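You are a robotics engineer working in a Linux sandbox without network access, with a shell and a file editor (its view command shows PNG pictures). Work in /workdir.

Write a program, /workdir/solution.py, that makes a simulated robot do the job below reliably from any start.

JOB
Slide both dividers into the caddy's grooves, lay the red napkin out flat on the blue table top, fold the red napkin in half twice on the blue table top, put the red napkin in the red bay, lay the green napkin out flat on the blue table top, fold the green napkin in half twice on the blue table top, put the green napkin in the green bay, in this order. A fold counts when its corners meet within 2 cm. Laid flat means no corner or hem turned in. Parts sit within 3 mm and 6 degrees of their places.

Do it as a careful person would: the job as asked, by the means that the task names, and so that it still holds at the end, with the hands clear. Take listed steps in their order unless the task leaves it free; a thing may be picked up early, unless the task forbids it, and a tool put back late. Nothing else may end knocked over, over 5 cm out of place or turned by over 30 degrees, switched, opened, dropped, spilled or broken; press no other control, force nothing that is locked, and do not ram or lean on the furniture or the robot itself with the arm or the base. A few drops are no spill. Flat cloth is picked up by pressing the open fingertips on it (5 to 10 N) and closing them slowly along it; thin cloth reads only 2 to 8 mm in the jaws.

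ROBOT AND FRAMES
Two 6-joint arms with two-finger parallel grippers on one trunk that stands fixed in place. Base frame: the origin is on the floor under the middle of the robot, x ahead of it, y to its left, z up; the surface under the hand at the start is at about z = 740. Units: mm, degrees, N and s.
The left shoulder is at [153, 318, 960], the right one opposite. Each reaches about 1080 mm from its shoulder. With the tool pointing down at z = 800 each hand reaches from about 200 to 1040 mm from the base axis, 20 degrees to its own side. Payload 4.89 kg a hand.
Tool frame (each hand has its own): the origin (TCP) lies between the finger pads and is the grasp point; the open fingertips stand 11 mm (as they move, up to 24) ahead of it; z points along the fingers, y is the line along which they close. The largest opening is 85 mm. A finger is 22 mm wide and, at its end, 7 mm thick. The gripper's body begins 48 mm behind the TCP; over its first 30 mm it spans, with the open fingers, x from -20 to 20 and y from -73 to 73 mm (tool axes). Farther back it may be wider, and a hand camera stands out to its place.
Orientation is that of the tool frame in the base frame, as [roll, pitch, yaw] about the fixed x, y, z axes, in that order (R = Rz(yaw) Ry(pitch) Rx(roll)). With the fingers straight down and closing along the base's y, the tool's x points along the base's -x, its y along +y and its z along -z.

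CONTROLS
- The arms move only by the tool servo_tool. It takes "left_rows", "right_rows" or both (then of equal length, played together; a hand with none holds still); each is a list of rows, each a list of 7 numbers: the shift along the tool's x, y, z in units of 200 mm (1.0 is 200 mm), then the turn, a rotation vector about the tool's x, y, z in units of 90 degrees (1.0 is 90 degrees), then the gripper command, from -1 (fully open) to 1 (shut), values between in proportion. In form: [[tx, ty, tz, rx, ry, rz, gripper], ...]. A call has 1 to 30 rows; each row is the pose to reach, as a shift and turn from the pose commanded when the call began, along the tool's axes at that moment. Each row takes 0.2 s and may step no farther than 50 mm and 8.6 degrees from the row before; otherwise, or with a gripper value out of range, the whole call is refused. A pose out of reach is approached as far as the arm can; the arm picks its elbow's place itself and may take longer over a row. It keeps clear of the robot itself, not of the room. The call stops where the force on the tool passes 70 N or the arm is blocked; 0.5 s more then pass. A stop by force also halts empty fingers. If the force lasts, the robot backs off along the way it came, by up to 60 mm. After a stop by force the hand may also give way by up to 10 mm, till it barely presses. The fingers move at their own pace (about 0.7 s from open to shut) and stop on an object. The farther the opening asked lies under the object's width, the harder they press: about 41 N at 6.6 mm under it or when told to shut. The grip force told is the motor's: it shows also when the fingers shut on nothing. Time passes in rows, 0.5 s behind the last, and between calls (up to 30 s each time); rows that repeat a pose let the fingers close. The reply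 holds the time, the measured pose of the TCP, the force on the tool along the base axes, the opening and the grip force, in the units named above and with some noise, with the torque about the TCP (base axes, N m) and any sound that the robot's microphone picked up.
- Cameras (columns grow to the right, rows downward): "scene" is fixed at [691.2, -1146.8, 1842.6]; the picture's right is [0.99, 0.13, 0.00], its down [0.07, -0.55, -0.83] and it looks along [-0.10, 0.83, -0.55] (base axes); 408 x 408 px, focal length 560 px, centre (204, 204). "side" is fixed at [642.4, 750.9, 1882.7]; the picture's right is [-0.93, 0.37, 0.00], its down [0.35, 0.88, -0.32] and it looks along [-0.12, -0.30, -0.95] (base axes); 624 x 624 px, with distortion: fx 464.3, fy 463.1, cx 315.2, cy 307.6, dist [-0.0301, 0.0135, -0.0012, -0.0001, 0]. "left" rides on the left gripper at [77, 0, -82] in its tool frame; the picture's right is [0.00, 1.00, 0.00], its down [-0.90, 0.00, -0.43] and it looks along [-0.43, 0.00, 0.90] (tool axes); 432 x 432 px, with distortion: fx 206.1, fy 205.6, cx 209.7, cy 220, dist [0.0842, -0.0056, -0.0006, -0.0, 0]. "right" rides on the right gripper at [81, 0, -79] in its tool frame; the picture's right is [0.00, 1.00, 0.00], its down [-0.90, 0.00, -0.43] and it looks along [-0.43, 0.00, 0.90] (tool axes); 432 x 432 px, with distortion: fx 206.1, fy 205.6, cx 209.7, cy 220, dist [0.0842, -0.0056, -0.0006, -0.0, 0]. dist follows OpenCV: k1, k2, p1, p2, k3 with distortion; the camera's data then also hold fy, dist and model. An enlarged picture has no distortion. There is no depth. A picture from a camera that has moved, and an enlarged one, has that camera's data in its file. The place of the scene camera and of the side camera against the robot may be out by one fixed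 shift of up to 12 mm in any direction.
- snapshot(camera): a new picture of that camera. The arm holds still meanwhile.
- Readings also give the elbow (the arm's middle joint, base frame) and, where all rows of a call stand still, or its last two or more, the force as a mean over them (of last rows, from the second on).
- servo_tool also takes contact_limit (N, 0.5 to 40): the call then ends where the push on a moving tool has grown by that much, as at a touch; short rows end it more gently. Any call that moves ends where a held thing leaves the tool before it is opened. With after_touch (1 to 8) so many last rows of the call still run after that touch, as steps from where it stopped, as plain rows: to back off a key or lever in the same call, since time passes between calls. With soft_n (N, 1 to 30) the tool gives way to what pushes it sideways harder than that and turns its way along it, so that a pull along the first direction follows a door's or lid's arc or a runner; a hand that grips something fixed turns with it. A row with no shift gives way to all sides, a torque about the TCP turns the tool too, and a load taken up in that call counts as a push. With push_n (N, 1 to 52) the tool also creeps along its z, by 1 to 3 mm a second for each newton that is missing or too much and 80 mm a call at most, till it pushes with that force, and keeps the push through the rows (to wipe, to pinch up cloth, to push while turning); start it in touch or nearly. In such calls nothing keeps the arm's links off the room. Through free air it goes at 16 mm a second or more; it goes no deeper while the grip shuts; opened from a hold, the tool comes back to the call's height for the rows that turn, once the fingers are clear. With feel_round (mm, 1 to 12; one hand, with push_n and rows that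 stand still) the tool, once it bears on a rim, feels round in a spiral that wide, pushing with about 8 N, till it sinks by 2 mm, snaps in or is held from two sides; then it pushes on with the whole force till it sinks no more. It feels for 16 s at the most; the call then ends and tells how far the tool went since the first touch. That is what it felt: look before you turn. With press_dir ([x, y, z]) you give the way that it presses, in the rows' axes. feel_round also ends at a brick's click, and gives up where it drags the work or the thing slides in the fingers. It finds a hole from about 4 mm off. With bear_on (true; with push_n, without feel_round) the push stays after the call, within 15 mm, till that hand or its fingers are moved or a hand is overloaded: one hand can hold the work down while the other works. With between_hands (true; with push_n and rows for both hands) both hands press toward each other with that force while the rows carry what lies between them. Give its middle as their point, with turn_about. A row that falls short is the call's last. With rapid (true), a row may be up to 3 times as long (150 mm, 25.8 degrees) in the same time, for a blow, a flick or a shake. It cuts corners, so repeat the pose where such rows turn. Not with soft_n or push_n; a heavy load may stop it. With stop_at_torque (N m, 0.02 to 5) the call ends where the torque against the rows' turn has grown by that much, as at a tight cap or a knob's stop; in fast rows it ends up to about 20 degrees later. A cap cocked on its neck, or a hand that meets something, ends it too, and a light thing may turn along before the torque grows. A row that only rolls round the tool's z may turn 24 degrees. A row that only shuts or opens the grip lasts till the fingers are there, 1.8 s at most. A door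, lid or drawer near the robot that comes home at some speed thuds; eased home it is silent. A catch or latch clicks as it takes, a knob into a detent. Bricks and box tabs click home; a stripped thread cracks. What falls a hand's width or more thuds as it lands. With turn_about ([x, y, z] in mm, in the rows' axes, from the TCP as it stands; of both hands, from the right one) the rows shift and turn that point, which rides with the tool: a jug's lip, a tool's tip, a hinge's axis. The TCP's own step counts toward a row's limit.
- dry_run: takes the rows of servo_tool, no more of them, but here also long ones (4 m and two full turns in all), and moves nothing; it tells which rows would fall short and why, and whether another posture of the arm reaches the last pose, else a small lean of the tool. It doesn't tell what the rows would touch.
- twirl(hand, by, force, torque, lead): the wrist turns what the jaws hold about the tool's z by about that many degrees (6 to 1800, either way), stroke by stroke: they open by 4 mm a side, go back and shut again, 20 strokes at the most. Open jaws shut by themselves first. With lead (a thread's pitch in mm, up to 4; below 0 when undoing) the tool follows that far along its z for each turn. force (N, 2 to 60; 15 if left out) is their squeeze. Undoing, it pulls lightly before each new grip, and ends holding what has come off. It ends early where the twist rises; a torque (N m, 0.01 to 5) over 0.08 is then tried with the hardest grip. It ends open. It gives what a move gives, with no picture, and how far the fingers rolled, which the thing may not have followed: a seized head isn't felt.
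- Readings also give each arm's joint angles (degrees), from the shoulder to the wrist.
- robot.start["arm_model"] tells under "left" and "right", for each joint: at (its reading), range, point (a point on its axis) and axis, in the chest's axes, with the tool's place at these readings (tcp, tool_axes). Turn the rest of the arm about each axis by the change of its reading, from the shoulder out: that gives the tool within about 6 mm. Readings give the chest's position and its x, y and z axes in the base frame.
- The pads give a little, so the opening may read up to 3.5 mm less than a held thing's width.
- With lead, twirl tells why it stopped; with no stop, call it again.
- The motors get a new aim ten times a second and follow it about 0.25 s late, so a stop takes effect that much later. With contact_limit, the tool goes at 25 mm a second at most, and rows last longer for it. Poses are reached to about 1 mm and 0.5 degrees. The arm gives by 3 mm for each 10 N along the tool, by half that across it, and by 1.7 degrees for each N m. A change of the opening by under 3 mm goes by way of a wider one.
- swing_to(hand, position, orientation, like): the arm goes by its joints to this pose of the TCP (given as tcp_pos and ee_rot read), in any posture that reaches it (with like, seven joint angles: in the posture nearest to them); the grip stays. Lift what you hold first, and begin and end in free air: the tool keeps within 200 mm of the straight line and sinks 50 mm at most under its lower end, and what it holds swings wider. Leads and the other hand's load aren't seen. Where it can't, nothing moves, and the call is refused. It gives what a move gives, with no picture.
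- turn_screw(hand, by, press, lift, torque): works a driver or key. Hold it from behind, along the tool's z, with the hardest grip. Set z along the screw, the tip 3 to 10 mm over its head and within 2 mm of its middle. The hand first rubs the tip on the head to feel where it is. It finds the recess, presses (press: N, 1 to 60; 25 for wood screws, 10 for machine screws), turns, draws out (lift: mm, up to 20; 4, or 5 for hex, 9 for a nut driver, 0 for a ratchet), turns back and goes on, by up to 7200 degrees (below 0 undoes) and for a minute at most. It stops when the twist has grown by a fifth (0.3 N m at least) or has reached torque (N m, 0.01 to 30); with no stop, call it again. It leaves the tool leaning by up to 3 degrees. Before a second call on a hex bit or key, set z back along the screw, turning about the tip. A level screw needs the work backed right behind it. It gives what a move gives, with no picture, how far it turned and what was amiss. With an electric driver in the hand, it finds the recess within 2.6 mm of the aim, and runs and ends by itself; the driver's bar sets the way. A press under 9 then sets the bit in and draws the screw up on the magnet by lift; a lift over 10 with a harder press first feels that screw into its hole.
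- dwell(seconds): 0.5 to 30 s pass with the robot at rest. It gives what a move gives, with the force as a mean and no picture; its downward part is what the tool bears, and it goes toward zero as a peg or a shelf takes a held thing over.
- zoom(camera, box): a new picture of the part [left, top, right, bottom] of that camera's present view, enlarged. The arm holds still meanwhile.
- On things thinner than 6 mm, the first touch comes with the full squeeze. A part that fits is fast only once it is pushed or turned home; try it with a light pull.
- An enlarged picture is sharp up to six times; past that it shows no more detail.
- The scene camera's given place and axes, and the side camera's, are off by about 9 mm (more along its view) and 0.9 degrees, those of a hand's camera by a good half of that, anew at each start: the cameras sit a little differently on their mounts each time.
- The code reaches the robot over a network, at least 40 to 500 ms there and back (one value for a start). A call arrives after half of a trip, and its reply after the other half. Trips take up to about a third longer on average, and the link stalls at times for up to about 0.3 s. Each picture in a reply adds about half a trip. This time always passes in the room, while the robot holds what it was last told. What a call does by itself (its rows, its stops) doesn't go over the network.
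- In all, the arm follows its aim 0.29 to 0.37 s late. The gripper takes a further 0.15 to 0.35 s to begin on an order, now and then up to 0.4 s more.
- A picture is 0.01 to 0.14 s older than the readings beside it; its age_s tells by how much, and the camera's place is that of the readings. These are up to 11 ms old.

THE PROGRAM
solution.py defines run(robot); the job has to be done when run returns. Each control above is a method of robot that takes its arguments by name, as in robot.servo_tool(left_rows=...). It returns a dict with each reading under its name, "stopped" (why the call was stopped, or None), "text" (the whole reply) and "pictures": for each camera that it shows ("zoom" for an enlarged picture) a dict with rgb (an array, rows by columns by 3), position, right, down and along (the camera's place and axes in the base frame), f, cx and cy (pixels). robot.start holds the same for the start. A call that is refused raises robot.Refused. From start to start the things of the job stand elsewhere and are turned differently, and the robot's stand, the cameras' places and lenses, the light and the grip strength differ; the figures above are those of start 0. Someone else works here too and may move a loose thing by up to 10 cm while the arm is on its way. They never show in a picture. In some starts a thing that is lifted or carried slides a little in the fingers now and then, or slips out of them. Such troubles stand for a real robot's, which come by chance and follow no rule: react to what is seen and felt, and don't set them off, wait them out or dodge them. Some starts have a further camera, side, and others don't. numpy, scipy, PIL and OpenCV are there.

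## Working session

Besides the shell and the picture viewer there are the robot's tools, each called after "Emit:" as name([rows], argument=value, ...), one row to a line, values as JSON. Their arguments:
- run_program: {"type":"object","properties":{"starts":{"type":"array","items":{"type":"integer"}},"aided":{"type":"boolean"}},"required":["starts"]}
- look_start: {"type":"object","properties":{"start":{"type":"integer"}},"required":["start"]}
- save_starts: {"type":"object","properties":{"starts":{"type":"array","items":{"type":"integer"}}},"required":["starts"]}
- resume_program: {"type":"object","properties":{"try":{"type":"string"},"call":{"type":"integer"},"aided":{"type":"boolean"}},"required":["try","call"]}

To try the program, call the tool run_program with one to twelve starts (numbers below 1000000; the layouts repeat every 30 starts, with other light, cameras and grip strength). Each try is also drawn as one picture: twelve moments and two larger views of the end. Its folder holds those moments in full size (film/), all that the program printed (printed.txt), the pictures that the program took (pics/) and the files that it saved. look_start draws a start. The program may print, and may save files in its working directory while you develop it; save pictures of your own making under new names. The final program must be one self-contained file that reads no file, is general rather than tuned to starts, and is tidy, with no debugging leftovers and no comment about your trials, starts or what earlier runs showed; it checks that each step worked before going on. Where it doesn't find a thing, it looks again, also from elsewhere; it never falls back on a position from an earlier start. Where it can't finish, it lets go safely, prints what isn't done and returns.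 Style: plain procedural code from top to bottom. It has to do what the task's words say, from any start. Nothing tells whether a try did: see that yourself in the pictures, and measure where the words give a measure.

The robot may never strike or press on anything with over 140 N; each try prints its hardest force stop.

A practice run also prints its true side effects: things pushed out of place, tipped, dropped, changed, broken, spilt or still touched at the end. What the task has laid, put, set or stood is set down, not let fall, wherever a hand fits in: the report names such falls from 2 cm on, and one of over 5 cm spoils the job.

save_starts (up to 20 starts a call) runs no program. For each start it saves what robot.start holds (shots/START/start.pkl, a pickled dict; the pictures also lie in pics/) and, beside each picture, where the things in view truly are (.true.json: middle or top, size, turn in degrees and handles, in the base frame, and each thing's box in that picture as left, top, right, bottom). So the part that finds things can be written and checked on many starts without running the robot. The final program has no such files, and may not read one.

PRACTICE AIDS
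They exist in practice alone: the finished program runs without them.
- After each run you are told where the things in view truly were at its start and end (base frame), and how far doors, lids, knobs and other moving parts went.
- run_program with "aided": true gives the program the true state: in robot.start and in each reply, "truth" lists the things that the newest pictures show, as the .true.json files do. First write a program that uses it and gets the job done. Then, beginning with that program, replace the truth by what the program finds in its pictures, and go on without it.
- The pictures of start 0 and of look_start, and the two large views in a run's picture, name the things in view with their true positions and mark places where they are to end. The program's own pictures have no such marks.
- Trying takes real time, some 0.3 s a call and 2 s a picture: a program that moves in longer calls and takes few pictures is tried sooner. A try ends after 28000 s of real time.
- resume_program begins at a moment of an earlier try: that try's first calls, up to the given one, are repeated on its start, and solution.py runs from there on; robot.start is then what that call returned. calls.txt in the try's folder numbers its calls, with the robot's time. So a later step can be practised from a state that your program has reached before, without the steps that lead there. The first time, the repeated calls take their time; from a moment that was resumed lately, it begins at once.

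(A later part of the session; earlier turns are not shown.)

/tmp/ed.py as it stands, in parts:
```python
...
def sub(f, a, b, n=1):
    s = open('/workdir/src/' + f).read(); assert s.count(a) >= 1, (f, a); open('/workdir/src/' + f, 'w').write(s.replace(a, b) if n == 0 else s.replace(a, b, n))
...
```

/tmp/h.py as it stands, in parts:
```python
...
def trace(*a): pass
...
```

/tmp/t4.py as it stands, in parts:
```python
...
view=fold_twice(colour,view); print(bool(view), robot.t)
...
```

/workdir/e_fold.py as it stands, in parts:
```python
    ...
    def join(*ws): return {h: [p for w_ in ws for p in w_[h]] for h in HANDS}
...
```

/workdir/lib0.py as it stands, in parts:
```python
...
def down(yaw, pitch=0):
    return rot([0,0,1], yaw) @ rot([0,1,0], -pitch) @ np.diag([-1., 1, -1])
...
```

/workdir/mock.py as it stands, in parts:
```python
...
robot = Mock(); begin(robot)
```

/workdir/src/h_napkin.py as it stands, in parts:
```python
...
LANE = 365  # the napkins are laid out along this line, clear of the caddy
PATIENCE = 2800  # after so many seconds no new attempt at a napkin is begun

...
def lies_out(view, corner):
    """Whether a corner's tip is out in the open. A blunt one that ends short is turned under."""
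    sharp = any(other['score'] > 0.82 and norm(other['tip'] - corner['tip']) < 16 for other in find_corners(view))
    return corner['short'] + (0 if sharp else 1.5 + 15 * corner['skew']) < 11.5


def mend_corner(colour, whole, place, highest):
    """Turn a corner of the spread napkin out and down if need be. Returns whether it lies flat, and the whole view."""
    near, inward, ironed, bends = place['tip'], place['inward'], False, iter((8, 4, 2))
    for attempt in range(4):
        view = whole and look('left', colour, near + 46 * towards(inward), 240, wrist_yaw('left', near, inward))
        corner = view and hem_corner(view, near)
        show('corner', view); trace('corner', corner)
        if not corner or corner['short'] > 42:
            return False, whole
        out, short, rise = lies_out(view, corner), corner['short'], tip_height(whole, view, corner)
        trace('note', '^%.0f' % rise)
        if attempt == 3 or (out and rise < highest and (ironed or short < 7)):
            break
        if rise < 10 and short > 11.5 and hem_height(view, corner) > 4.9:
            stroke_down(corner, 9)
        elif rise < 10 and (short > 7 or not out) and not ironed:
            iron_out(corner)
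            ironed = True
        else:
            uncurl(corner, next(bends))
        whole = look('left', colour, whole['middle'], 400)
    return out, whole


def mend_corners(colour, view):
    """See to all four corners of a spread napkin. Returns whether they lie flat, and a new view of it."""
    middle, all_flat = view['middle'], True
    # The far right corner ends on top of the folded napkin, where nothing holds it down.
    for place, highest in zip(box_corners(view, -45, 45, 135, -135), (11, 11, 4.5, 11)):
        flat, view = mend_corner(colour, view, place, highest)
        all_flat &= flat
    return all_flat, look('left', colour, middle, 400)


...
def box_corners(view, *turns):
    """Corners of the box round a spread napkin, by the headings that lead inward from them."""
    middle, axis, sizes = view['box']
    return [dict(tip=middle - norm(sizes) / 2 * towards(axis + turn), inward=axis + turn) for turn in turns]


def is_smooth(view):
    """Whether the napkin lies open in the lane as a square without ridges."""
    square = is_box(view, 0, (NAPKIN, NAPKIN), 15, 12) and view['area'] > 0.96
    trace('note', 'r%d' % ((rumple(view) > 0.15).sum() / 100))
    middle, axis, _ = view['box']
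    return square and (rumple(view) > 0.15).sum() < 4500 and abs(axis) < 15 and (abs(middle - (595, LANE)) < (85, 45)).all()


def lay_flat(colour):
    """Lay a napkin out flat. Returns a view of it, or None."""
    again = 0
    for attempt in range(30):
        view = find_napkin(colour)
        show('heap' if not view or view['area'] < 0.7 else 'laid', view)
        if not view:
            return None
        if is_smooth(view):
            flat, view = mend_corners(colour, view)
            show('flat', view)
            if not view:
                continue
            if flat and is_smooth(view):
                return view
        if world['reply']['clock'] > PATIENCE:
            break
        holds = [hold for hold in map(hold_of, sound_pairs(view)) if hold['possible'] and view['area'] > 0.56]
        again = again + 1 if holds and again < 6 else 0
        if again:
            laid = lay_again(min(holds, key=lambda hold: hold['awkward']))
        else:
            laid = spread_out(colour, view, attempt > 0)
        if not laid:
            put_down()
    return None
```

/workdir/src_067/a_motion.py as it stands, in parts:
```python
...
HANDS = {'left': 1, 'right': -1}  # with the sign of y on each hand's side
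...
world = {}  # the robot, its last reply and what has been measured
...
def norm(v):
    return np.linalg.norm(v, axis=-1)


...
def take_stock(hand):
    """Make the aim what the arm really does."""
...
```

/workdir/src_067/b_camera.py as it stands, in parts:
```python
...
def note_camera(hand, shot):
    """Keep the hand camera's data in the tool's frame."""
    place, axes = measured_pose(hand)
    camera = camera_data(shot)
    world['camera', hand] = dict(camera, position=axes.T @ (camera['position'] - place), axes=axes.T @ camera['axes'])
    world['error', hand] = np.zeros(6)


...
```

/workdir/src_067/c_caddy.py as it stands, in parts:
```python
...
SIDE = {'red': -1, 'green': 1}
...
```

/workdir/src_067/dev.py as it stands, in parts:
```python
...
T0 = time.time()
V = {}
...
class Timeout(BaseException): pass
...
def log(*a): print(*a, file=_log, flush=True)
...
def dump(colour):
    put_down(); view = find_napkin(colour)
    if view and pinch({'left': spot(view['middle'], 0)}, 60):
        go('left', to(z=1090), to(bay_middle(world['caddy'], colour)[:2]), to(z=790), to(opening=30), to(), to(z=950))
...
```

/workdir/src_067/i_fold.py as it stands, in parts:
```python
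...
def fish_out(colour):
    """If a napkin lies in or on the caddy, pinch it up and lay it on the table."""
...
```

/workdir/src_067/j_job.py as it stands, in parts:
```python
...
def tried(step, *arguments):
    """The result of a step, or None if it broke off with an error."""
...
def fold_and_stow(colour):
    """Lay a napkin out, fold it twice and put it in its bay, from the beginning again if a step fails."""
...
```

```bash
cd /workdir; cat src/f_cloth.py; cat /tmp/p.py; ls runs | tail -5; ls runs/067* | head -30
```

```text
# ---------------------------------------------------------------- seeing a napkin

NAPKIN, CHECK = 300, 11.5  # the side of a napkin and of one of its checks


def cloth_view(picture, colour, low, high, step=1.0):
    """A top view of the table with the mask and the outline of one napkin, or None if it is not there."""
    view = top_view(picture, low, high, world['z'] + 1, step)
    view['seen'] &= (view['pixels'][..., 1] < picture['fingers']) & on_table(view['places'], 2)
    view['seen'] &= cv2.remap(caddy_pixels(picture, 3), view['pixels'], None, cv2.INTER_NEAREST) == 0
    tint = felt_colour(view['rgb'], colour) * view['seen']
    dyed = ndimage.binary_opening(tint > 0.2, np.ones((int(4 / step), int(4 / step))))
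    if dyed.sum() * step ** 2 < 500:
        return None
    mask = ((warmth(view) > 0.09) | (tint > 0.25)) & (tint > -0.25) & view['seen']
    mask &= ndimage.distance_transform_edt(~dyed) * step < 19
    mask = ndimage.binary_opening(ndimage.binary_fill_holes(ndimage.binary_closing(mask)))
    return with_outline(dict(view, picture=picture), largest(mask), colour)


def with_outline(view, mask, colour):
    """Add to a top view what a napkin's mask tells, or return None if that is too small."""
    step = view['step']
    if mask.sum() * step ** 2 < 1000:
        return None
    view['mask'] = mask
    view['ink'] = -np.log(view['rgb'][..., 1 if colour == 'red' else 0] + 10)
    view['area'] = mask.sum() * step ** 2 / NAPKIN ** 2
    view['middle'] = view['places'][mask].mean(0)
    border = ndimage.gaussian_filter1d(outline(mask)[:, ::-1] * step + view['origin'], 1 / step, axis=0, mode='wrap')
    run = vec(0, np.cumsum(norm(np.diff(border, axis=0))))
    view['outline'] = np.stack([np.interp(np.arange(0, run[-1]), run, border[:, k]) for k in (0, 1)], 1)
    return view


def bay_view(picture, colour):
    """A top view of a bay with the outline of the cloth in it, or None."""
    middle = bay_middle(world['caddy'], colour)
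    view = top_view(picture, middle[:2] - 130, middle[:2] + 130, middle[2] + 3)
    inside = beyond_edges(view['places'], colour, world['caddy']).max(-1) < -3
    pale = ndimage.binary_opening((felt_colour(view['rgb'], colour) < 0.4) & inside, iterations=2)
    return with_outline(view, largest(ndimage.binary_closing(pale, np.ones((17, 17)))), colour)


def photo_from_above(hand, centre, size, yaw=0):
    """A picture of a square of the table."""
    height = max(size / 1.1, 240)
    place = vec(centre) + (77 - 0.19 * height) * towards(yaw)
    go(hand, to(z=max(aim[hand][2], world['z'] + 100)), to(place, world['z'] + height - 106, yaw, (0, 0), 85))
    return photo(hand, square(centre, size, world['z']))


def look(hand, colour, centre, size, yaw=0):
    """Look for a napkin on a square of the table."""
    return cloth_view(photo_from_above(hand, centre, size, yaw), colour, vec(centre) - size * 0.6, vec(centre) + size * 0.6)


def height_of(pictures, points):
    """How high the cloth lies over these points of the table, by matching its checks in two pictures."""
    heights, matches = np.arange(0, 20, 0.5), []
    greys = [cv2.GaussianBlur(picture['rgb'].astype(np.float32).mean(-1), (0, 0), 1) for picture in pictures]
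    for height in heights:
        places = np.column_stack([points, np.full(len(points), world['z'] + height)])
        shades = [ndimage.map_coordinates(grey, project(picture, places).T[::-1], order=1) for grey, picture in zip(greys, pictures)]
        matches.append(np.corrcoef(shades)[0, 1])
    return heights[np.argmax(matches)]


def fit_line(points):
    middle = points.mean(0)
    direction = np.linalg.svd(points - middle, full_matrices=False)[2][0]
    return middle, direction * np.sign(direction @ (points[-1] - points[0]))


def meeting_point(view, index, steps):
    """Where the outline's two straight stretches on either side of a point would meet, and their two directions."""
    border = view['outline']
    (p, one), (q, other) = (fit_line(border[(index + way * steps) % len(border)]) for way in (1, -1))
    if abs(cross(one, other)) < 0.75:
        return None, None
    return p + one * cross(q - p, other) / cross(one, other), np.array([one, other])


def hem_corner(view, near):
    """The corner that two long hems make about the point near, and by how much the cloth ends short of it."""
    tip, hems = meeting_point(view, np.argmin(norm(view['outline'] - near)), np.arange(38, 88))
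    if tip is None:
        return None
    return dict(tip=tip, inward=heading(hems.sum(0)), short=norm(view['outline'] - tip).min(), skew=abs(hems[0] @ hems[1]))


def trueness(view, corner, along, inside):
    """To what share the checks run the way of a corner's hems at a place this far along its right and its left hem."""
    hems = towards(corner['inward'] - 45), towards(corner['inward'] + 45)
    offsets = view['places'][view['mask']] - (corner['tip'] + along * hems[0] + inside * hems[1])
    weights = np.exp(-(norm(offsets) / 10) ** 2 / 2) + 1e-12
    ink = view['ink'][view['mask']] - np.average(view['ink'][view['mask']], weights=weights)
    waves = [np.average(ink * np.exp(1j * np.pi / CHECK * offsets @ hem), weights=weights) for hem in hems]
    return 2 * norm(np.abs(waves)) ** 2 / (np.average(ink ** 2, weights=weights) + 1e-9)


def sharp_bends(view, reach):
    """The points at which the outline, taken this far to either side, bends outward the most."""
    border = view['outline']
    before, after = np.roll(border, reach, 0) - border, np.roll(border, -reach, 0) - border
    sense = np.sign(cross(border, np.roll(border, -1, 0)).sum())
    angles = np.degrees(np.arctan2(cross(after, before) * sense, (before * after).sum(1))) % 360
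    return np.flatnonzero((angles == ndimage.minimum_filter1d(angles, reach + 3, mode='wrap')) & (angles < 130))


def sound_corners(view):
    """The corners of the napkin that lie spread out, or nearly so."""
    corners = [dict(corner, short=0, sharp=True) for corner in find_corners(view) if corner['score'] > 0.75]
    for index in sharp_bends(view, 70):
        corner = hem_corner(view, view['outline'][index])
        if corner and corner['short'] < 36 and corner['skew'] < 0.33:
            sharp = [other for other in corners if other.get('sharp') and norm(other['tip'] - corner['tip']) < 16]
            corners.append(dict(sharp[0], inward=corner['inward']) if sharp else corner)
    corners = [dict(corner, true=trueness(view, corner, 42, 42)) for corner in corners]
    return [corner for corner in corners if corner['true'] > 0.35]


def sound_pairs(view):
    """The pairs of neighbouring corners that lie spread out, each as left and right when at the far side."""
    corners = sound_corners(view)
    return [(left, right) for left in corners for right in corners
            if 258 < norm(left['tip'] - right['tip']) < 325
            and abs(wrap(heading(right['tip'] - left['tip']) - 45 - left['inward'])) < 26
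            and abs(wrap(heading(left['tip'] - right['tip']) + 45 - right['inward'])) < 26]


def end_at(view, tip):
    """An end of the napkin, with the heading that leads into the cloth from there."""
    near = view['mask'] & (norm(view['places'] - tip) < 80)
    return dict(tip=tip, inward=heading(view['places'][near].mean(0) - tip))


def hem_lengths(view, corner):
    """How far the outline runs straight on from a corner, on its right and on its left."""
    lengths = []
    for turn in (-45, 45):
        offsets = view['outline'] - corner['tip']
        index = np.argmin(norm(offsets - 12 * towards(corner['inward'] + turn)))
        way = np.sign(norm(offsets[(index + 5) % len(offsets)]) - norm(offsets[index - 5]))
        run = offsets[(index + int(way or 1) * np.arange(280)) % len(offsets)]
        bent = [abs(cross(unit(run[k] - run[0]), run[:k] - run[0])).max() > 2 + k / 60 for k in range(10, 280, 3)]
        lengths.append(norm(run[10 + 3 * np.argmax(bent + [True]) - 3]))
    return vec(lengths)


def match_checks(view, tip, hems):
    """How well the three by three checks at a tip match those at a napkin's corner."""
    first, second = np.meshgrid(*[(np.arange(12) + 0.5) / 4] * 2, indexing='ij')
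    matches = []
    for sizes in np.dstack(np.meshgrid(*[CHECK * vec(0.78, 0.89, 1, 1.1)] * 2)).reshape(-1, 2, 1):
        ink = sample(view, view['ink'], tip + np.dstack([first, second]) @ (hems * sizes))
        for odd in ((0, 0), (0, 1), (1, 0), (1, 1)):
            pattern = (first.astype(int) + odd[0]) % 2 + (second.astype(int) + odd[1]) % 2
            matches.append(np.corrcoef(ink.ravel(), pattern.ravel())[0, 1])
    return max(matches)


def find_corners(view):
    """The napkin's own corners that lie free on the table, the surest first."""
    corners = []
    for index in sharp_bends(view, 12):
        fits = []
        for reach in (16, 30):
            tip, hems = meeting_point(view, index, np.arange(3, reach))
            if tip is not None and norm(tip - view['outline'][index]) < 6:
                fits.append(dict(tip=tip, inward=heading(hems.sum(0)), score=match_checks(view, tip, hems)))
        corners += sorted(fits, key=lambda fit: -fit['score'])[:1]
    return sorted((corner for corner in corners if corner['score'] > 0.6), key=lambda corner: -corner['score'])


def fit_box(view, axis):
    """The napkin's outline as a box: its middle, its heading near axis, and its sizes along and across that."""
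    axis = wrap(cv2.minAreaRect(view['outline'].astype(np.float32))[2], axis - 45, 90)
    axes = np.array([towards(axis), towards(axis + 90)])
    low, high = np.percentile(view['outline'] @ axes.T, [10, 90], axis=0)
    return (low + high) / 2 @ axes, axis, high - low


def stripe_waves(view):
    """Per axis of a spread napkin's box, the stripes as a complex wave; its phase tells how far they are shifted."""
    middle, axis, _ = view['box']
    inside = view['mask'] * 1.0
    level = ndimage.gaussian_filter(view['ink'] * inside, 12) / (ndimage.gaussian_filter(inside, 12) + 1e-6)
    carriers = [np.exp(-1j * np.pi / CHECK * (view['places'] - middle) @ towards(axis + turn)) for turn in (0, 90)]
    return [ndimage.gaussian_filter((view['ink'] - level) * inside * carrier, 10) for carrier in carriers]


def rumple(view):
    """By what share the checks of a spread napkin are squeezed or skewed, at each place."""
    slopes = [np.angle(np.roll(wave, -1, k) / (wave + 1e-9)) * CHECK / np.pi for wave in stripe_waves(view) for k in (0, 1)]
    return norm(np.dstack(slopes)) * ndimage.binary_erosion(view['mask'], iterations=12)


def midline(view):
    """The two ends of the line between the checks that parts a flat napkin in half, the left one first."""
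    middle, axis, sizes = view['box']
    along, across = towards(axis), towards(axis + 90)
    ahead, aside = (view['outline'] - middle) @ along, (view['outline'] - middle) @ across
    hems, inward = view['outline'][abs(aside) < 100], np.outer(-np.sign(ahead[abs(aside) < 100]), along)
    darker = (sample(view, view['ink'], hems + 7 * inward) - sample(view, view['ink'], hems + 18 * inward)) @ inward @ along
    wave, ends = stripe_waves(view)[0], []
    for side in (1, -1):
        hem = middle + np.median(aside[(abs(ahead) < 20) & (side * aside > 0)]) * across
        phase = np.angle(sample(view, wave, [hem - 20 * side * across])[0] * np.sign(darker) * -1j)
        ends.append(hem - phase * CHECK / np.pi * along)
    return ends


import re,glob,numpy as np,sys
for f in sorted(glob.glob('/workdir/runs/0[56]*_start*/log.txt')):
    run=f.split('/')[3]
    if int(run[:3])<int(sys.argv[1]): continue
    L=open(f,errors='ignore').read().split('\n'); line=''
    for i,l in enumerate(L):
        if 'VIEW' in l and '_flat' in l:
            try: c=np.array(eval(L[i+1].strip())[0])
            except Exception: continue
            m=c[:,:2].mean(0); order=[int(np.argmax((c[:,:2]-m)@d)) for d in ((-1,1),(-1,-1),(1,-1),(1,1))]
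            flat='flat z(NL,NR,FR,FL)=%s top%d'%((c[order,2]-741).tolist(), eval(L[i+1].strip())[2]-741)
        st=re.match(r'STATE \d+ (strip|packet|bay) (\[\[.*\]\]) ([\d.]+) ([\d.]+)',l)
        if st:
            c=np.array(eval(st[2])); D=lambda c:np.sort(np.linalg.norm(c[:,None]-c,axis=2)[np.triu_indices(4,1)])
            if st[1]=='strip':
                if line: print(line)
                line='%s %-42s strip %2d/%2d'%(run,flat,D(c)[1],D(c[:,:2])[1])
            else: line+=' | %s %2d/%2d z%s'%(st[1][0],D(c)[-1],D(c[:,:2])[-1],(c[order,2]-(741 if st[1]=='packet' else 747)).tolist())
    if line: print(line)
067_start151
067_start152
067_start153
067_start154
067_start155
runs/067_start144:
calls.txt
film
film.png
pics
printed.txt
solution.py

runs/067_start145:
calls.txt
film
film.png
pics
printed.txt
solution.py

runs/067_start146:
calls.txt
film
film.png
pics
printed.txt
solution.py

runs/067_start147:
calls.txt
film
film.png
pics
printed.txt
```

```bash
cd /workdir; (time timeout 200 python3 /tmp/i.py) 2>&1 | tail -70; python3 /tmp/p.py 65; for s in runs/067_start1*; do echo -n "$s "; tail -1 $s/calls.txt | cut -c1-60; done
```

```text
 3.7 065_start126r bite(NL,NR,FR,FL) [4, 5, 4, 1] rum 2791 size [303. 306.] [159. 157.] [155. 156.]
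 5.1 066_start138r bite(NL,NR,FR,FL) [2, 6, 2, 5] rum    0 size [305. 304.] [157. 157.] [152. 155.]
 5.7 066_start140r bite(NL,NR,FR,FL) [9, 4, 8, 4] rum 1693 size [301. 305.] [158. 159.] [159. 153.]
 5.9 066_start140g bite(NL,NR,FR,FL) [16, 7, 2, 6] rum 3808 size [304. 300.] [158. 160.] [155. 156.]
 6.1 066_start139g bite(NL,NR,FR,FL) [4, 3, 4, 8] rum  869 size [305. 304.] [156. 156.] [154. 155.]
 7.3 065_start130r bite(NL,NR,FR,FL) [4, 7, 0, 2] rum  172 size [305. 306.] [156. 158.] [154. 153.]
 7.3 067_start144g bite(NL,NR,FR,FL) [1, 1, 6, 5] rum  556 size [303. 302.] [156. 156.] [158. 156.]
 7.3 066_start132r bite(NL,NR,FR,FL) [4, 8, 5, 14] rum 4067 size [304. 304.] [159. 160.] [152. 155.]
 7.7 065_start127r bite(NL,NR,FR,FL) [2, 3, 3, 2] rum  310 size [305. 306.] [156. 155.] [152. 154.]
 7.7 065_start131r bite(NL,NR,FR,FL) [6, 8, 3, 1] rum  438 size [303. 304.] [156. 158.] [160. 148.]
 7.7 067_start144r bite(NL,NR,FR,FL) [8, 4, 1, 5] rum 1991 size [304. 303.] [157. 156.] [154. 153.]
 7.8 067_start151r bite(NL,NR,FR,FL) [1, 0, 4, 17] rum  124 size [303. 307.] [162. 157.] [157. 158.]
 7.9 067_start145r bite(NL,NR,FR,FL) [14, 23, 4, 11] rum 3692 size [305. 301.] [158. 159.] [154. 157.]
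 8.1 067_start154r bite(NL,NR,FR,FL) [8, 8, 11, 5] rum  560 size [305. 306.] [156. 157.] [160. 149.]
 8.6 066_start136r bite(NL,NR,FR,FL) [3, 5, 2, 0] rum    0 size [304. 306.] [157. 159.] [156. 154.]
 8.6 067_start148r bite(NL,NR,FR,FL) [3, 7, 6, 5] rum   15 size [306. 306.] [158. 157.] [160. 157.]
 8.8 066_start142r bite(NL,NR,FR,FL) [1, 7, 8, 2] rum 1236 size [303. 306.] [157. 159.] [151. 155.]
 8.8 067_start147r bite(NL,NR,FR,FL) [9, 2, 1, 8] rum 1626 size [301. 305.] [159. 159.] [156. 157.]
 8.8 067_start149r bite(NL,NR,FR,FL) [6, 7, 1, 4] rum    0 size [308. 304.] [157. 158.] [156. 150.]
 9.1 066_start138g bite(NL,NR,FR,FL) [1, 1, 11, 8] rum 1029 size [299. 302.] [157. 154.] [157. 154.]
 9.5 065_start122r bite(NL,NR,FR,FL) [7, 4, 5, 4] rum    0 size [309. 307.] [157. 157.] [156. 152.]
 9.7 066_start133r bite(NL,NR,FR,FL) [4, 5, 8, 6] rum  684 size [305. 304.] [156. 156.] [154. 153.]
10.4 067_start148g bite(NL,NR,FR,FL) [0, 1, 3, 17] rum 1440 size [302. 304.] [157. 158.] [156. 157.]
10.6 066_start135g bite(NL,NR,FR,FL) [3, 6, 1, 8] rum 2356 size [300. 304.] [158. 156.] [159. 158.]
10.6 066_start142g bite(NL,NR,FR,FL) [4, 10, 1, 7] rum  328 size [304. 304.] [157. 156.] [161. 156.]
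10.7 065_start128r bite(NL,NR,FR,FL) [6, 6, 5, 10] rum   52 size [304. 305.] [162. 156.] [157. 154.]
10.8 065_start122g bite(NL,NR,FR,FL) [1, 3, 1, 3] rum   35 size [304. 303.] [156. 156.] [159. 155.]
11.0 066_start137r bite(NL,NR,FR,FL) [2, 7, 1, 11] rum 2206 size [303. 307.] [155. 158.] [156. 155.]
11.2 067_start149g bite(NL,NR,FR,FL) [3, 7, 0, 6] rum 2504 size [301. 303.] [160. 159.] [161. 155.]
11.4 067_start145g bite(NL,NR,FR,FL) [13, 5, 3, 3] rum 1402 size [302. 303.] [153. 158.] [156. 156.]
11.5 067_start150g bite(NL,NR,FR,FL) [1, 5, 10, 4] rum 4023 size [303. 304.] [159. 157.] [158. 155.]
11.6 066_start136g bite(NL,NR,FR,FL) [3, 4, 1, 6] rum   36 size [304. 304.] [157. 158.] [157. 156.]
11.8 065_start131g bite(NL,NR,FR,FL) [7, 7, 9, 5] rum 1172 size [300. 304.] [154. 155.] [156. 155.]
12.1 065_start123r bite(NL,NR,FR,FL) [4, 7, 3, 3] rum    0 size [305. 305.] [157. 159.] [157. 154.]
12.1 066_start132g bite(NL,NR,FR,FL) [10, 4, 2, 2] rum   19 size [306. 303.] [157. 157.] [158. 155.]
12.2 066_start141r bite(NL,NR,FR,FL) [2, 6, 2, 5] rum 2465 size [302. 304.] [156. 157.] [155. 154.]
12.2 067_start147g bite(NL,NR,FR,FL) [4, 9, 2, 2] rum 1953 size [305. 301.] [156. 156.] [157. 156.]
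12.5 066_start135r bite(NL,NR,FR,FL) [5, 4, 16, 5] rum  964 size [307. 307.] [157. 158.] [159. 157.]
12.7 067_start151g bite(NL,NR,FR,FL) [2, 6, 4, 5] rum  351 size [301. 304.] [155. 157.] [158. 156.]
13.0 066_start139r bite(NL,NR,FR,FL) [8, 6, 1, 7] rum  602 size [305. 304.] [156. 158.] [153. 153.]
13.0 067_start155r bite(NL,NR,FR,FL) [8, 4, 4, 5] rum 1074 size [304. 303.] [156. 157.] [159. 154.]
13.2 067_start146r bite(NL,NR,FR,FL) [5, 1, 6, 11] rum  802 size [304. 304.] [158. 156.] [155. 154.]
13.6 066_start134r bite(NL,NR,FR,FL) [4, 2, 4, 4] rum    0 size [303. 306.] [154. 156.] [158. 156.]
14.0 065_start125r bite(NL,NR,FR,FL) [5, 2, 15, 5] rum 3215 size [309. 305.] [156. 155.] [157. 154.]
14.5 067_start153g bite(NL,NR,FR,FL) [5, 2, 5, 3] rum  395 size [302. 303.] [156. 157.] [159. 150.]
14.9 067_start152g bite(NL,NR,FR,FL) [6, 10, 8, 9] rum 4631 size [299. 300.] [155. 156.] [154. 154.]
15.0 067_start152r bite(NL,NR,FR,FL) [9, 1, 6, 2] rum    0 size [303. 304.] [156. 156.] [154. 155.]
15.8 065_start130g bite(NL,NR,FR,FL) [4, 7, 9, 5] rum  279 size [303. 302.] [154. 155.] [157. 154.]
15.8 067_start150r bite(NL,NR,FR,FL) [2, 2, 29, 12] rum 3428 size [299. 302.] [160. 156.] [156. 156.]
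16.0 065_start129r bite(NL,NR,FR,FL) [5, 3, 7, 3] rum 1127 size [300. 306.] [154. 157.] [152. 148.]
17.9 065_start121g bite(NL,NR,FR,FL) [2, 10, 0, 6] rum 3535 size [299. 304.] [155. 155.] [155. 158.]
18.1 065_start121r bite(NL,NR,FR,FL) [11, 1, 7, 3] rum 1653 size [300. 303.] [157. 156.] [156. 155.]
18.8 065_start120r bite(NL,NR,FR,FL) [3, 6, 7, 4] rum 3441 size [300. 304.] [154. 156.] [155. 158.]
20.2 067_start146g bite(NL,NR,FR,FL) [4, 7, 1, 34] rum 1440 size [301. 302.] [156. 156.] [154. 154.]
21.1 067_start154g bite(NL,NR,FR,FL) [24, 2, 8, 0] rum 4047 size [301. 300.] [155. 157.] [158. 154.]
21.7 065_start128g bite(NL,NR,FR,FL) [0, 1, 17, 22] rum 3149 size [303. 301.] [154. 156.] [165. 161.]
23.9 067_start155g bite(NL,NR,FR,FL) [0, 4, 3, 3] rum    0 size [303. 305.] [157. 156.] [157. 155.]
24.4 065_start123g bite(NL,NR,FR,FL) [9, 17, 10, 2] rum 1115 size [302. 305.] [157. 155.] [157. 155.]
26.8 065_start126g bite(NL,NR,FR,FL) [15, 2, 6, 9] rum 1027 size [303. 305.] [154. 155.] [160. 156.]
27.7 066_start133g bite(NL,NR,FR,FL) [2, 1, 0, 20] rum 1043 size [301. 303.] [157. 157.] [156. 156.]

real	0m30.885s
user	0m32.200s
sys	0m1.306s
065_start120 flat z(NL,NR,FR,FL)=[0, 2, 1, 2] top11     strip  3/ 3 | p 15/11 z[0, 5, 10, 0] | b 19/18 z[1, 7, 11, 0] | b 18/18 z[1, 7, 9, -1]
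065_start121 flat z(NL,NR,FR,FL)=[15, 0, 4, 0] top15    strip 14/11 | p 12/11 z[9, 10, 16, 9] | b 17/17 z[7, 7, 12, 9] | b 18/17 z[6, 6, 11, 8]
065_start121 flat z(NL,NR,FR,FL)=[8, 0, 2, 7] top13     strip 10/ 6 | p 13/13 z[7, 6, 12, 0] | b 18/17 z[8, 4, 10, 0] | b 17/17 z[7, 4, 9, 0]
065_start122 flat z(NL,NR,FR,FL)=[0, 0, 0, 2] top5      strip  2/ 2 | p  4/ 3 z[1, 1, 4, 0] | b  9/ 8 z[1, 2, 4, 0] | b  9/ 8 z[1, 2, 4, 0]
065_start122 flat z(NL,NR,FR,FL)=[0, 6, 3, 0] top7      strip 11/ 8 | p 10/ 6 z[1, 1, 10, 0] | b 11/ 8 z[1, 2, 9, 0] | b 10/ 8 z[1, 2, 8, 0]
065_start123 flat z(NL,NR,FR,FL)=[0, 0, 0, 3] top8      strip  5/ 5 | p  7/ 6 z[1, 1, 2, 0] | b 15/ 9 z[7, 12, 12, 0] | b 12/11 z[0, 3, 4, 0]
065_start123 flat z(NL,NR,FR,FL)=[6, 0, 8, 7] top8      strip 15/12 | p 25/14 z[9, 9, 21, 0] | b 24/18 z[7, 9, 16, 0] | b 24/18 z[7, 8, 16, 0]
065_start125 flat z(NL,NR,FR,FL)=[5, 3, 0, 0] top11     strip  7/ 4 | p  9/ 9 z[0, 1, 4, 0] | b 14/13 z[2, 2, 4, 0] | b 14/13 z[2, 3, 4, 0]
065_start126 flat z(NL,NR,FR,FL)=[0, 9, 0, 3] top9      strip 10/ 6 | p  6/ 5 z[1, 0, 3, 0] | b  5/ 4 z[1, 1, 5, 0] | b  3/ 3 z[1, 1, 3, 0]
065_start126 flat z(NL,NR,FR,FL)=[0, 13, 17, 0] top17   strip 10/ 9 | p 23/11 z[1, 1, 20, 0] | b 27/21 z[1, 4, 17, 0] | b 26/21 z[1, 3, 16, 0]
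065_start127 flat z(NL,NR,FR,FL)=[11, 0, 0, 11] top11   strip 10/ 2 | p 11/11 z[5, 3, 5, 0] | b  8/ 7 z[2, 4, 5, 0] | b  7/ 7 z[1, 3, 5, 0]
065_start128 flat z(NL,NR,FR,FL)=[2, 0, 5, 0] top11     strip  6/ 6 | p 11/ 5 z[6, 16, 13, 6] | b 10/10 z[5, 9, 8, 6] | b 10/10 z[5, 8, 7, 6]
065_start128 flat z(NL,NR,FR,FL)=[8, 6, 0, 0] top20     strip  8/ 7 | p 16/16 z[6, 1, 7, 2] | b 21/21 z[11, 3, 6, 4] | b 21/21 z[10, 2, 6, 4]
065_start129 flat z(NL,NR,FR,FL)=[9, 1, 1, 0] top12     strip 10/ 6 | p  9/ 9 z[2, 4, 6, 2] | b 16/15 z[2, 3, 5, 1]
065_start130 flat z(NL,NR,FR,FL)=[0, 9, 4, 3] top9      strip 13/ 9 | p 11/ 5 z[0, 1, 9, -1] | b  9/ 6 z[1, 1, 7, 0] | b  7/ 5 z[1, 1, 6, 0]
065_start130 flat z(NL,NR,FR,FL)=[3, 1, 1, 4] top9      strip  9/ 7 | p 11/ 4 z[0, 7, 11, 0] | b 15/12 z[1, 7, 10, 0] | b 15/12 z[1, 6, 10, 0]
065_start131 flat z(NL,NR,FR,FL)=[0, 12, 0, 3] top12    strip 17/11 | p  5/ 3 z[0, 1, 4, 0] | b  7/ 6 z[1, 1, 4, 0] | b  7/ 7 z[1, 1, 3, 0]
065_start131 flat z(NL,NR,FR,FL)=[0, 7, 0, 0] top15     strip  9/ 6 | p  9/ 9 z[1, 1, 1, 0] | b 11/11 z[1, 2, 3, 0] | b 11/11 z[1, 2, 3, 0]
066_start132 flat z(NL,NR,FR,FL)=[0, 0, 0, 2] top16     strip  7/ 7 | p 10/10 z[0, 2, 4, 0] | b  7/ 6 z[0, 3, 3, 0] | b  7/ 6 z[0, 2, 3, 0]
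066_start132 flat z(NL,NR,FR,FL)=[0, 11, 0, 1] top11    strip 14/ 7 | p 13/ 7 z[0, 0, 11, 0] | b 11/ 9 z[1, 1, 7, 0] | b 12/ 9 z[1, 1, 7, 0]
066_start133 flat z(NL,NR,FR,FL)=[0, 5, 0, 5] top17     strip  4/ 4 | p  3/ 2 z[0, 1, 2, 0] | b  9/ 9 z[1, 1, 2, 0] | b  9/ 9 z[1, 1, 2, 0]
066_start133 flat z(NL,NR,FR,FL)=[0, 7, 0, 0] top12     strip 30/30 | p 33/33 z[6, 7, 9, 4] | b 28/28 z[4, 5, 9, 2] | b 27/27 z[0, 1, 4, 1]
066_start134 flat z(NL,NR,FR,FL)=[0, 4, 1, 0] top7      strip  5/ 3 | p 11/ 7 z[0, 2, 9, 0] | b 12/10 z[1, 3, 8, 1] | b 13/11 z[1, 3, 8, 1]
066_start134 flat z(NL,NR,FR,FL)=[0, 9, 0, 0] top9      strip 15/11 | p  9/ 6 z[0, 1, 7, 0]
066_start135 flat z(NL,NR,FR,FL)=[0, 0, 0, 1] top11     strip  6/ 5 | p 11/11 z[0, 0, 2, 0] | b 12/12 z[1, 2, 3, 0] | b 12/12 z[1, 2, 3, 0]
066_start135 flat z(NL,NR,FR,FL)=[0, 4, 3, 0] top9      strip  9/ 6 | p 14/11 z[1, 0, 9, 0] | b 10/10 z[1, 1, 8, 1] | b 10/10 z[1, 1, 7, 1]
066_start136 flat z(NL,NR,FR,FL)=[0, 4, 0, 3] top8      strip  5/ 5 | p  6/ 6 z[0, 1, 2, 0] | b 11/ 9 z[0, 1, 6, 0] | b  8/ 8 z[0, 1, 4, 0]
066_start136 flat z(NL,NR,FR,FL)=[1, 6, 4, 4] top6      strip 11/ 8 | p 10/ 6 z[1, 1, 9, 0] | b 12/ 9 z[1, 2, 8, 0] | b 11/ 9 z[1, 1, 7, 0]
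066_start137 flat z(NL,NR,FR,FL)=[0, 0, 0, 3] top10     strip  5/ 5 | p  7/ 6 z[0, 2, 2, 0] | b 11/ 9 z[1, 6, 6, 0] | b 11/ 9 z[1, 5, 5, 0]
066_start137 flat z(NL,NR,FR,FL)=[2, 0, 4, 7] top12     strip  8/ 5
066_start138 flat z(NL,NR,FR,FL)=[0, 0, 0, 3] top10     strip  6/ 6 | p  9/ 9 z[0, 2, 2, -1] | b  6/ 5 z[0, 3, 5, 0] | b  5/ 5 z[0, 1, 3, 0]
066_start138 flat z(NL,NR,FR,FL)=[0, 4, 0, 0] top13     strip  6/ 6 | p  8/ 8 z[1, 1, 2, 0] | b  8/ 8 z[0, 2, 3, 0] | b  9/ 9 z[0, 2, 3, 0]
066_start139 flat z(NL,NR,FR,FL)=[0, 0, 8, 0] top12     strip  5/ 3 | p 12/ 5 z[1, 2, 12, 0] | b 14/ 6 z[1, 2, 13, 0] | b 13/ 5 z[1, 2, 12, 0]
066_start139 flat z(NL,NR,FR,FL)=[7, 7, 0, 1] top9      strip  9/ 4 | p 14/ 6 z[7, 6, 14, 0] | b  8/ 3 z[5, 5, 10, 2] | b  6/ 4 z[4, 5, 8, 2]
066_start140 flat z(NL,NR,FR,FL)=[0, 0, 0, 0] top12     strip  5/ 5 | p  9/ 9 z[1, 0, 3, 0] | b  5/ 5 z[1, 0, 2, 0] | b  5/ 5 z[1, 1, 2, 0]
066_start140 flat z(NL,NR,FR,FL)=[0, 8, 0, 2] top17     strip 16/14 | p 12/10 z[2, 1, 9, 0] | b  5/ 4 z[0, 1, 5, 0] | b  5/ 4 z[0, 1, 5, 0]
066_start141 flat z(NL,NR,FR,FL)=[0, 10, 7, 0] top10    strip 16/10 | p 14/ 4 z[0, 1, 13, -1] | b 12/ 5 z[1, 1, 11, 0] | b 12/ 5 z[1, 1, 11, 0]
066_start142 flat z(NL,NR,FR,FL)=[4, 0, 0, 8] top8      strip  6/ 4 | p  7/ 7 z[0, 1, 3, 0] | b  8/ 8 z[3, 3, 5, 0] | b  8/ 8 z[1, 1, 3, 0]
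066_start142 flat z(NL,NR,FR,FL)=[0, 7, 0, 1] top8      strip 14/11 | p  7/ 5 z[0, 2, 5, 0] | b 10/10 z[0, 3, 5, 0] | b 10/10 z[0, 2, 5, 0]
runs/067_start144 461 1185.9 s servo_tool
runs/067_start145 545 1231.9 s servo_tool
runs/067_start146 705 1790.9 s servo_tool
runs/067_start147 759 1812.4 s servo_tool
runs/067_start148 401 860.4 s servo_tool
runs/067_start149 392 953.9 s servo_tool
runs/067_start150 693 1491.1 s servo_tool
runs/067_start151 572 1222.3 s servo_tool
runs/067_start152 1063 2587.2 s servo_tool
runs/067_start153 433 1007.3 s servo_tool
runs/067_start154 562 1193.7 s servo_tool
runs/067_start155 702 1621.0 s servo_tool
```

```bash
cd /workdir; cat > /tmp/r.py <<'E'
import re,glob,numpy as np
R={}
for f in sorted(glob.glob('/workdir/runs/066_start*/log.txt')):
    L=open(f,errors='ignore').read().split('\n')
    for i,l in enumerate(L):
        if 'VIEW' in l and '_corner' in l:
            try:
                c=np.array(eval(L[i+1].strip())[0]); m=re.search(r"'tip': array\(\[\s*([\d.]+)\s*,\s*([\d.]+)\s*\]\), 'inward': (-?[\d.]+), 'short': ([\d.]+), 'skew': ([\d.e-]+)",L[i+2]); r=float(re.search(r'\^(-?\d+)',L[i+3])[1])
            except Exception as e: continue
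            tip=np.array([float(m[1]),float(m[2])]); k=np.argmin(np.linalg.norm(c[:,:2]-tip,axis=1)); inw=float(m[3])
            name=('N' if abs(inw)<90 else 'F')+('L' if inw<0 else 'R')
            R.setdefault(name,[]).append((int(c[k,2]-741),int(r),int(float(m[4])),round(float(m[5]),2)))
for n,v in R.items():
    v=sorted(v); print(n,len(v),' '.join('%d:%d'%(a,b) for a,b,_,_ in v)); print('   skew>0.25',[x for x in v if x[3]>0.25])
E
python3 /tmp/r.py; grep -h -m2 fitted runs/066_start13[2-6]/log.txt; cat /tmp/ed.py
```

```text
NL 25 0:-4 0:-4 0:-3 0:-3 0:-2 0:-2 0:-2 0:-2 0:-1 0:-1 0:-1 0:-1 0:0 0:0 0:0 0:0 0:0 0:1 0:1 0:2 0:8 1:0 2:2 4:2 7:6
   skew>0.25 [(0, -4, 3, 0.39)]
NR 30 0:-2 0:-1 0:-1 0:-1 0:-1 0:0 0:0 0:0 0:1 0:2 4:0 4:2 4:3 4:3 4:3 5:5 6:4 6:4 7:6 7:6 7:8 8:4 8:7 8:7 9:9 10:2 10:9 11:10 11:14 19:19
   skew>0.25 []
FR 35 0:-2 0:-2 0:-2 0:-2 0:-1 0:-1 0:-1 0:-1 0:-1 0:-1 0:-1 0:-1 0:0 0:0 0:0 0:0 0:0 0:1 1:-1 2:1 3:0 3:2 4:3 4:4 5:4 7:4 7:5 8:3 8:5 8:6 8:6 8:6 9:7 11:8 12:12
   skew>0.25 []
FL 29 -1:14 0:-2 0:-2 0:-2 0:-1 0:-1 0:0 0:0 0:0 0:2 0:5 0:6 1:0 1:1 1:1 1:1 1:12 2:1 2:2 2:8 3:2 3:3 3:3 3:3 4:3 5:4 7:5 8:6 10:7
   skew>0.25 [(0, 6, 7, 0.28), (1, 12, 27, 0.44), (2, 8, 16, 0.63)]
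135 [205] fitted red True
183 [280] fitted green True
100 [156] fitted red True
147 [233] fitted green True
103 [164] fitted red True
145 [231] fitted green True
106 [147] fitted red True
200 [299] fitted green True
94 [149] fitted red True
141 [223] fitted green True
import re
def sub(f, a, b, n=1):
    s = open('/workdir/src/' + f).read(); assert s.count(a) >= 1, (f, a); open('/workdir/src/' + f, 'w').write(s.replace(a, b) if n == 0 else s.replace(a, b, n))
def fn(f, name, new):
    s = open('/workdir/src/' + f).read(); m = re.search(r'^def %s\(.*?(?=^\S|\Z)' % name, s, re.S | re.M); assert m, name
    open('/workdir/src/' + f, 'w').write(s[:m.start()] + (new.strip('\n') + '\n\n\n' if new else '') + s[m.end():])
```

View /workdir/start0/pics/000_side.png

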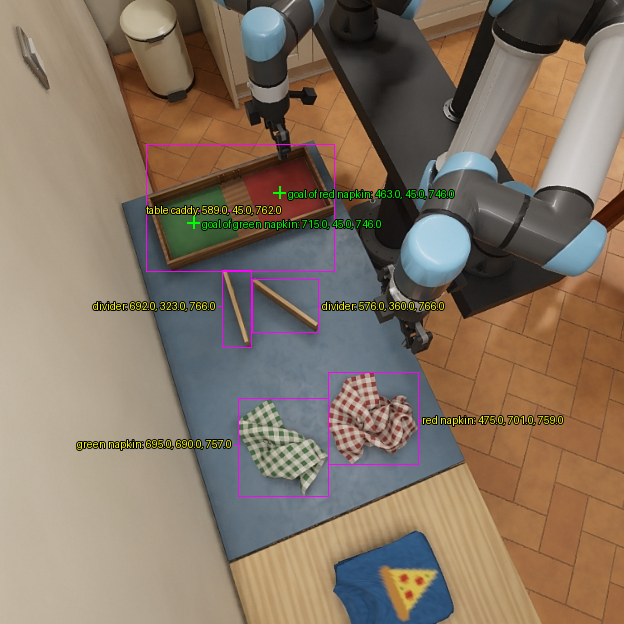

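```bash
cd /workdir; cat > /tmp/e68.py <<'E'
exec(open('/tmp/ed.py').read())
f='h_napkin.py'
sub(f,"PATIENCE = 2800","PATIENCE = 4200")
sub(f,"""    return corner['short'] + (0 if sharp else 1.5 + 15 * corner['skew']) < 11.5""",
"""    return corner['skew'] < 0.35 and corner['short'] + (0 if sharp else 1.5 + 15 * corner['skew']) < 11.5""")
sub(f,"""    return out, whole
""","""    return out and rise < highest + 4, whole
""")
sub(f,"""    # The far right corner ends on top of the folded napkin, where nothing holds it down.
    for place, highest in zip(box_corners(view, -45, 45, 135, -135), (11, 11, 4.5, 11)):""",
"""    # The far corners end on top of the folded napkin and under it, where a curl matters the most.
    for place, highest in zip(box_corners(view, -45, 45, 135, -135), (7, 11, 4.5, 4.5)):""")
sub(f,'''def lay_flat(colour):''','''def fills_corners(view):
    """Whether a spread napkin reaches into all four corners of its box."""
    gaps = [norm(view['outline'] - corner['tip']).min() for corner in box_corners(view, -45, 45, 135, -135)]
    trace('note', 'b%d' % max(gaps))
    return max(gaps) < 16


def lay_flat(colour):''')
sub(f,"if flat and is_smooth(view):","if flat and is_smooth(view) and fills_corners(view):")
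E
python3 /tmp/e68.py; diff -r src_067 src
cat > e.py <<'E'
def run(robot):
    world['robot'], world['reply'] = robot, robot.start
    for hand in HANDS:
        take_stock(hand); note_camera(hand, robot.start['pictures'][hand])
    V['wall'] = 4750
    trace('bearings', tried(find_bearings))
    home = []
    for c in SIDE:
        ok = tried(fit_divider, c, home); trace('fitted', c, ok); home += [c] * bool(ok)
    V['colour'] = 'red'; dump('red')
    V['colour'] = 'green'
    while True:
        log('VARIANT', V); ok = fold_and_stow('green'); trace('note', 'DONE' if ok else 'FAILED')
        if time.time() - T0 > V['wall'] - 900: raise Timeout()
        trace('note', 'EXTRA'); fish_out('green')
E
./mk.sh; cat /tmp/t4.py; cat brief.py; grep -h -E "EXTRA|DONE|FAILED" runs/066_start13[268]/log.txt runs/066_start14[02]/log.txt; grep -h -A6 "fitted green" runs/064_start*/log.txt | cut -c1-150 | head -24
```

```text
diff -r src_067/h_napkin.py src/h_napkin.py
4c4
< PATIENCE = 2800  # after so many seconds no new attempt at a napkin is begun
---
> PATIENCE = 4200  # after so many seconds no new attempt at a napkin is begun
273c273
<     return corner['short'] + (0 if sharp else 1.5 + 15 * corner['skew']) < 11.5
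---
>     return corner['skew'] < 0.35 and corner['short'] + (0 if sharp else 1.5 + 15 * corner['skew']) < 11.5
297c297
<     return out, whole
---
>     return out and rise < highest + 4, whole
303,304c303,304
<     # The far right corner ends on top of the folded napkin, where nothing holds it down.
<     for place, highest in zip(box_corners(view, -45, 45, 135, -135), (11, 11, 4.5, 11)):
---
>     # The far corners end on top of the folded napkin and under it, where a curl matters the most.
>     for place, highest in zip(box_corners(view, -45, 45, 135, -135), (7, 11, 4.5, 4.5)):
331a332,338
> def fills_corners(view):
>     """Whether a spread napkin reaches into all four corners of its box."""
>     gaps = [norm(view['outline'] - corner['tip']).min() for corner in box_corners(view, -45, 45, 135, -135)]
>     trace('note', 'b%d' % max(gaps))
>     return max(gaps) < 16
> 
> 
345c352
<             if flat and is_smooth(view):
---
>             if flat and is_smooth(view) and fills_corners(view):
src=open('/workdir/mock.py').read().replace('robot = Mock(); begin(robot)','robot = Mock()')
exec(src); robot.ik=False; robot.held=9
run(robot); print(robot.t)
robot.bars=[]; robot.held=2; colour='red'
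robot.polys=[(572,367,3,300,300,colour)]; view=lay_flat(colour); print(bool(view))
robot.polys=[(548,367,-2,153,303,colour)]; view=fold_once(colour,view); print(bool(view),robot.t)
_look=look
def look(hand,colour,centre,size,yaw=0):
    robot.polys=[(458,718,1,303,153,colour)] if size==360 else [(530,718,1,153,153,colour)]
    return _look(hand,colour,centre,size,yaw)
view=fold_twice(colour,view); print(bool(view), robot.t)
def look(hand,colour,centre,size,yaw=0):
    robot.polys=[(400,735,45,153,153,colour),(463,45,0,153,153,colour)]
    return _look(hand,colour,centre,size,yaw)
robot.held=3.5; print(stow(colour,view), robot.t)
print(cloth_in_caddy('red'),cloth_in_caddy('green')); fish_out('red'); look=_look
robot.polys=[(572,367,30,200,120,colour)]; world['reply']['clock']=robot.t=2700; print(fold_and_stow('red'),robot.t); clear_hands()
import sys,re,glob,numpy as np
starts=sys.argv[2:] or sorted((int(d.split('start')[1]) for d in glob.glob(f'/workdir/runs/{sys.argv[1]}_start*')))
for s in starts:
    on=False; out=[]
    L=open(f'/workdir/runs/{sys.argv[1]}_start{s}/log.txt').read().split('\n')
    for i,l in enumerate(L):
        if l.startswith('VARIANT'): on=True; out.append(f'\n#{s}'+re.findall(r"'colour': '(\w)",l)[0]); continue
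        if not on: continue
        m=re.match(r'(\d+) \[\d+\] (.*)',l)
        if 'STOP' in l: out.append('STOP:'+('slip' if 'left the tool' in l else 'force' if 'force on' in l else 'reach '+''.join((re.findall(r'(\w+) hand out.*?\(row \d+: ([^(;]*)',l)+[('?',)])[0])[:30] if 'reach' in l else l[:60]))
        st=re.match(r'STATE \d+ (strip|packet|bay) (\[\[.*\]\]) ([\d.]+)',l)
        if st:
            c=np.array(eval(st[2])); d=np.sort(np.linalg.norm(c[:,None]-c,axis=2)[np.triu_indices(4,1)])
            out.append('<%d,%d>'%(d[0],d[1]) if st[1]=='strip' else '<<%d>>'%d[-1])
        if not m: continue
        t=m[2]
        if t.startswith('VIEW'):
            n=t.split()[1]
            if 'corner' not in n: out.append(('\n     ' if 'heap' in n and not out[-1].startswith('\n') else '')+n[:7]+(f'@{m[1]}' if 'heap' in n or 'strip' in n else '')+':'+t.split()[2].lstrip('0'))
        elif t.startswith('corner'): out.append('c%s'%(round(float(re.findall(r"'short': ([\d.]+)",t)[0])) if 'short' in t else 'None'))
        elif t.startswith('uncurl'): out.append('U'+t.split()[1])
        elif t.startswith('rubbed'): out.append('R')
        elif t.startswith('note'): out.append(t[5:])
        elif t.startswith('shut') and 0:
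            w=[x.split(', ')[2] for x in re.findall(r'\((.*?)\)',t)]
            if float(w[0])<15: out.append('p'+'/'.join(w))
        elif t.startswith('put down'): out.append('PUT')
    print(' '.join(out)[1:])
561 [1632] note DONE
1057 [3255] note DONE
1069 [3268] note EXTRA
1259 [3530] note FAILED
470 [1472] note DONE
976 [3149] note DONE
987 [3161] note EXTRA
541 [1535] note DONE
1030 [2971] note DONE
1042 [2983] note EXTRA
1246 [3221] note FAILED
533 [1649] note DONE
961 [3021] note DONE
971 [3031] note EXTRA
636 [2015] note DONE
1166 [3647] note DONE
1177 [3657] note EXTRA
422 [554] fitted green True
422 [554] put down [] []
456 [630] shut {'left': (1.5, 7.5, 6.1, 7.2)}
       ([[448, 781, 741], [397, 669, 772], [424, 617, 741], [572, 768, 741]], 0.28, 791.0)
458 [643] again {'left': (3.7, 24.2)}
VARIANT {'wall': 2150, 'colour': 'green', 'quick': 1, 'shake': None}
477 [721] VIEW 01_heap 0.26 [([690.0, 563.0], 52, 0.91)]
--
137 [197] fitted green True
137 [197] put down [] []
163 [257] shut {'left': (1.7, 7.5, 9.8, 20.1)}
       ([[457, 782, 741], [396, 686, 764], [426, 619, 741], [574, 770, 741]], 0.28, 801.0)
VARIANT {'wall': 2150, 'colour': 'green', 'quick': 1, 'shake': ((60, 0, 0), (1, 1, -1, -1, 1, 1, -1, -1))}
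180 [326] VIEW 01_heap 0.26 [([690.0, 562.0], 53, 0.86)]
       ([[692, 796, 759], [682, 703, 741], [690, 562, 741], [730, 737, 741]], 0.25, 789.0)
--
170 [244] fitted green True
170 [244] put down [] []
198 [310] shut {'left': (1.6, 6.5, 5.8, 15.7)}
       ([[460, 782, 741], [397, 681, 772], [422, 630, 741], [569, 772, 741]], 0.28, 795.0)
VARIANT {'wall': 2150, 'colour': 'green', 'quick': 1, 'shake': ((70, 0, 0), (1, -1, 1, -1, 1, -1, 1, -1))}
218 [383] VIEW 01_heap 0.26 [([690.0, 562.0], 52, 0.89)]
       ([[692, 796, 759], [682, 703, 741], [690, 562, 741], [730, 737, 741]], 0.25, 789.0)
--
```

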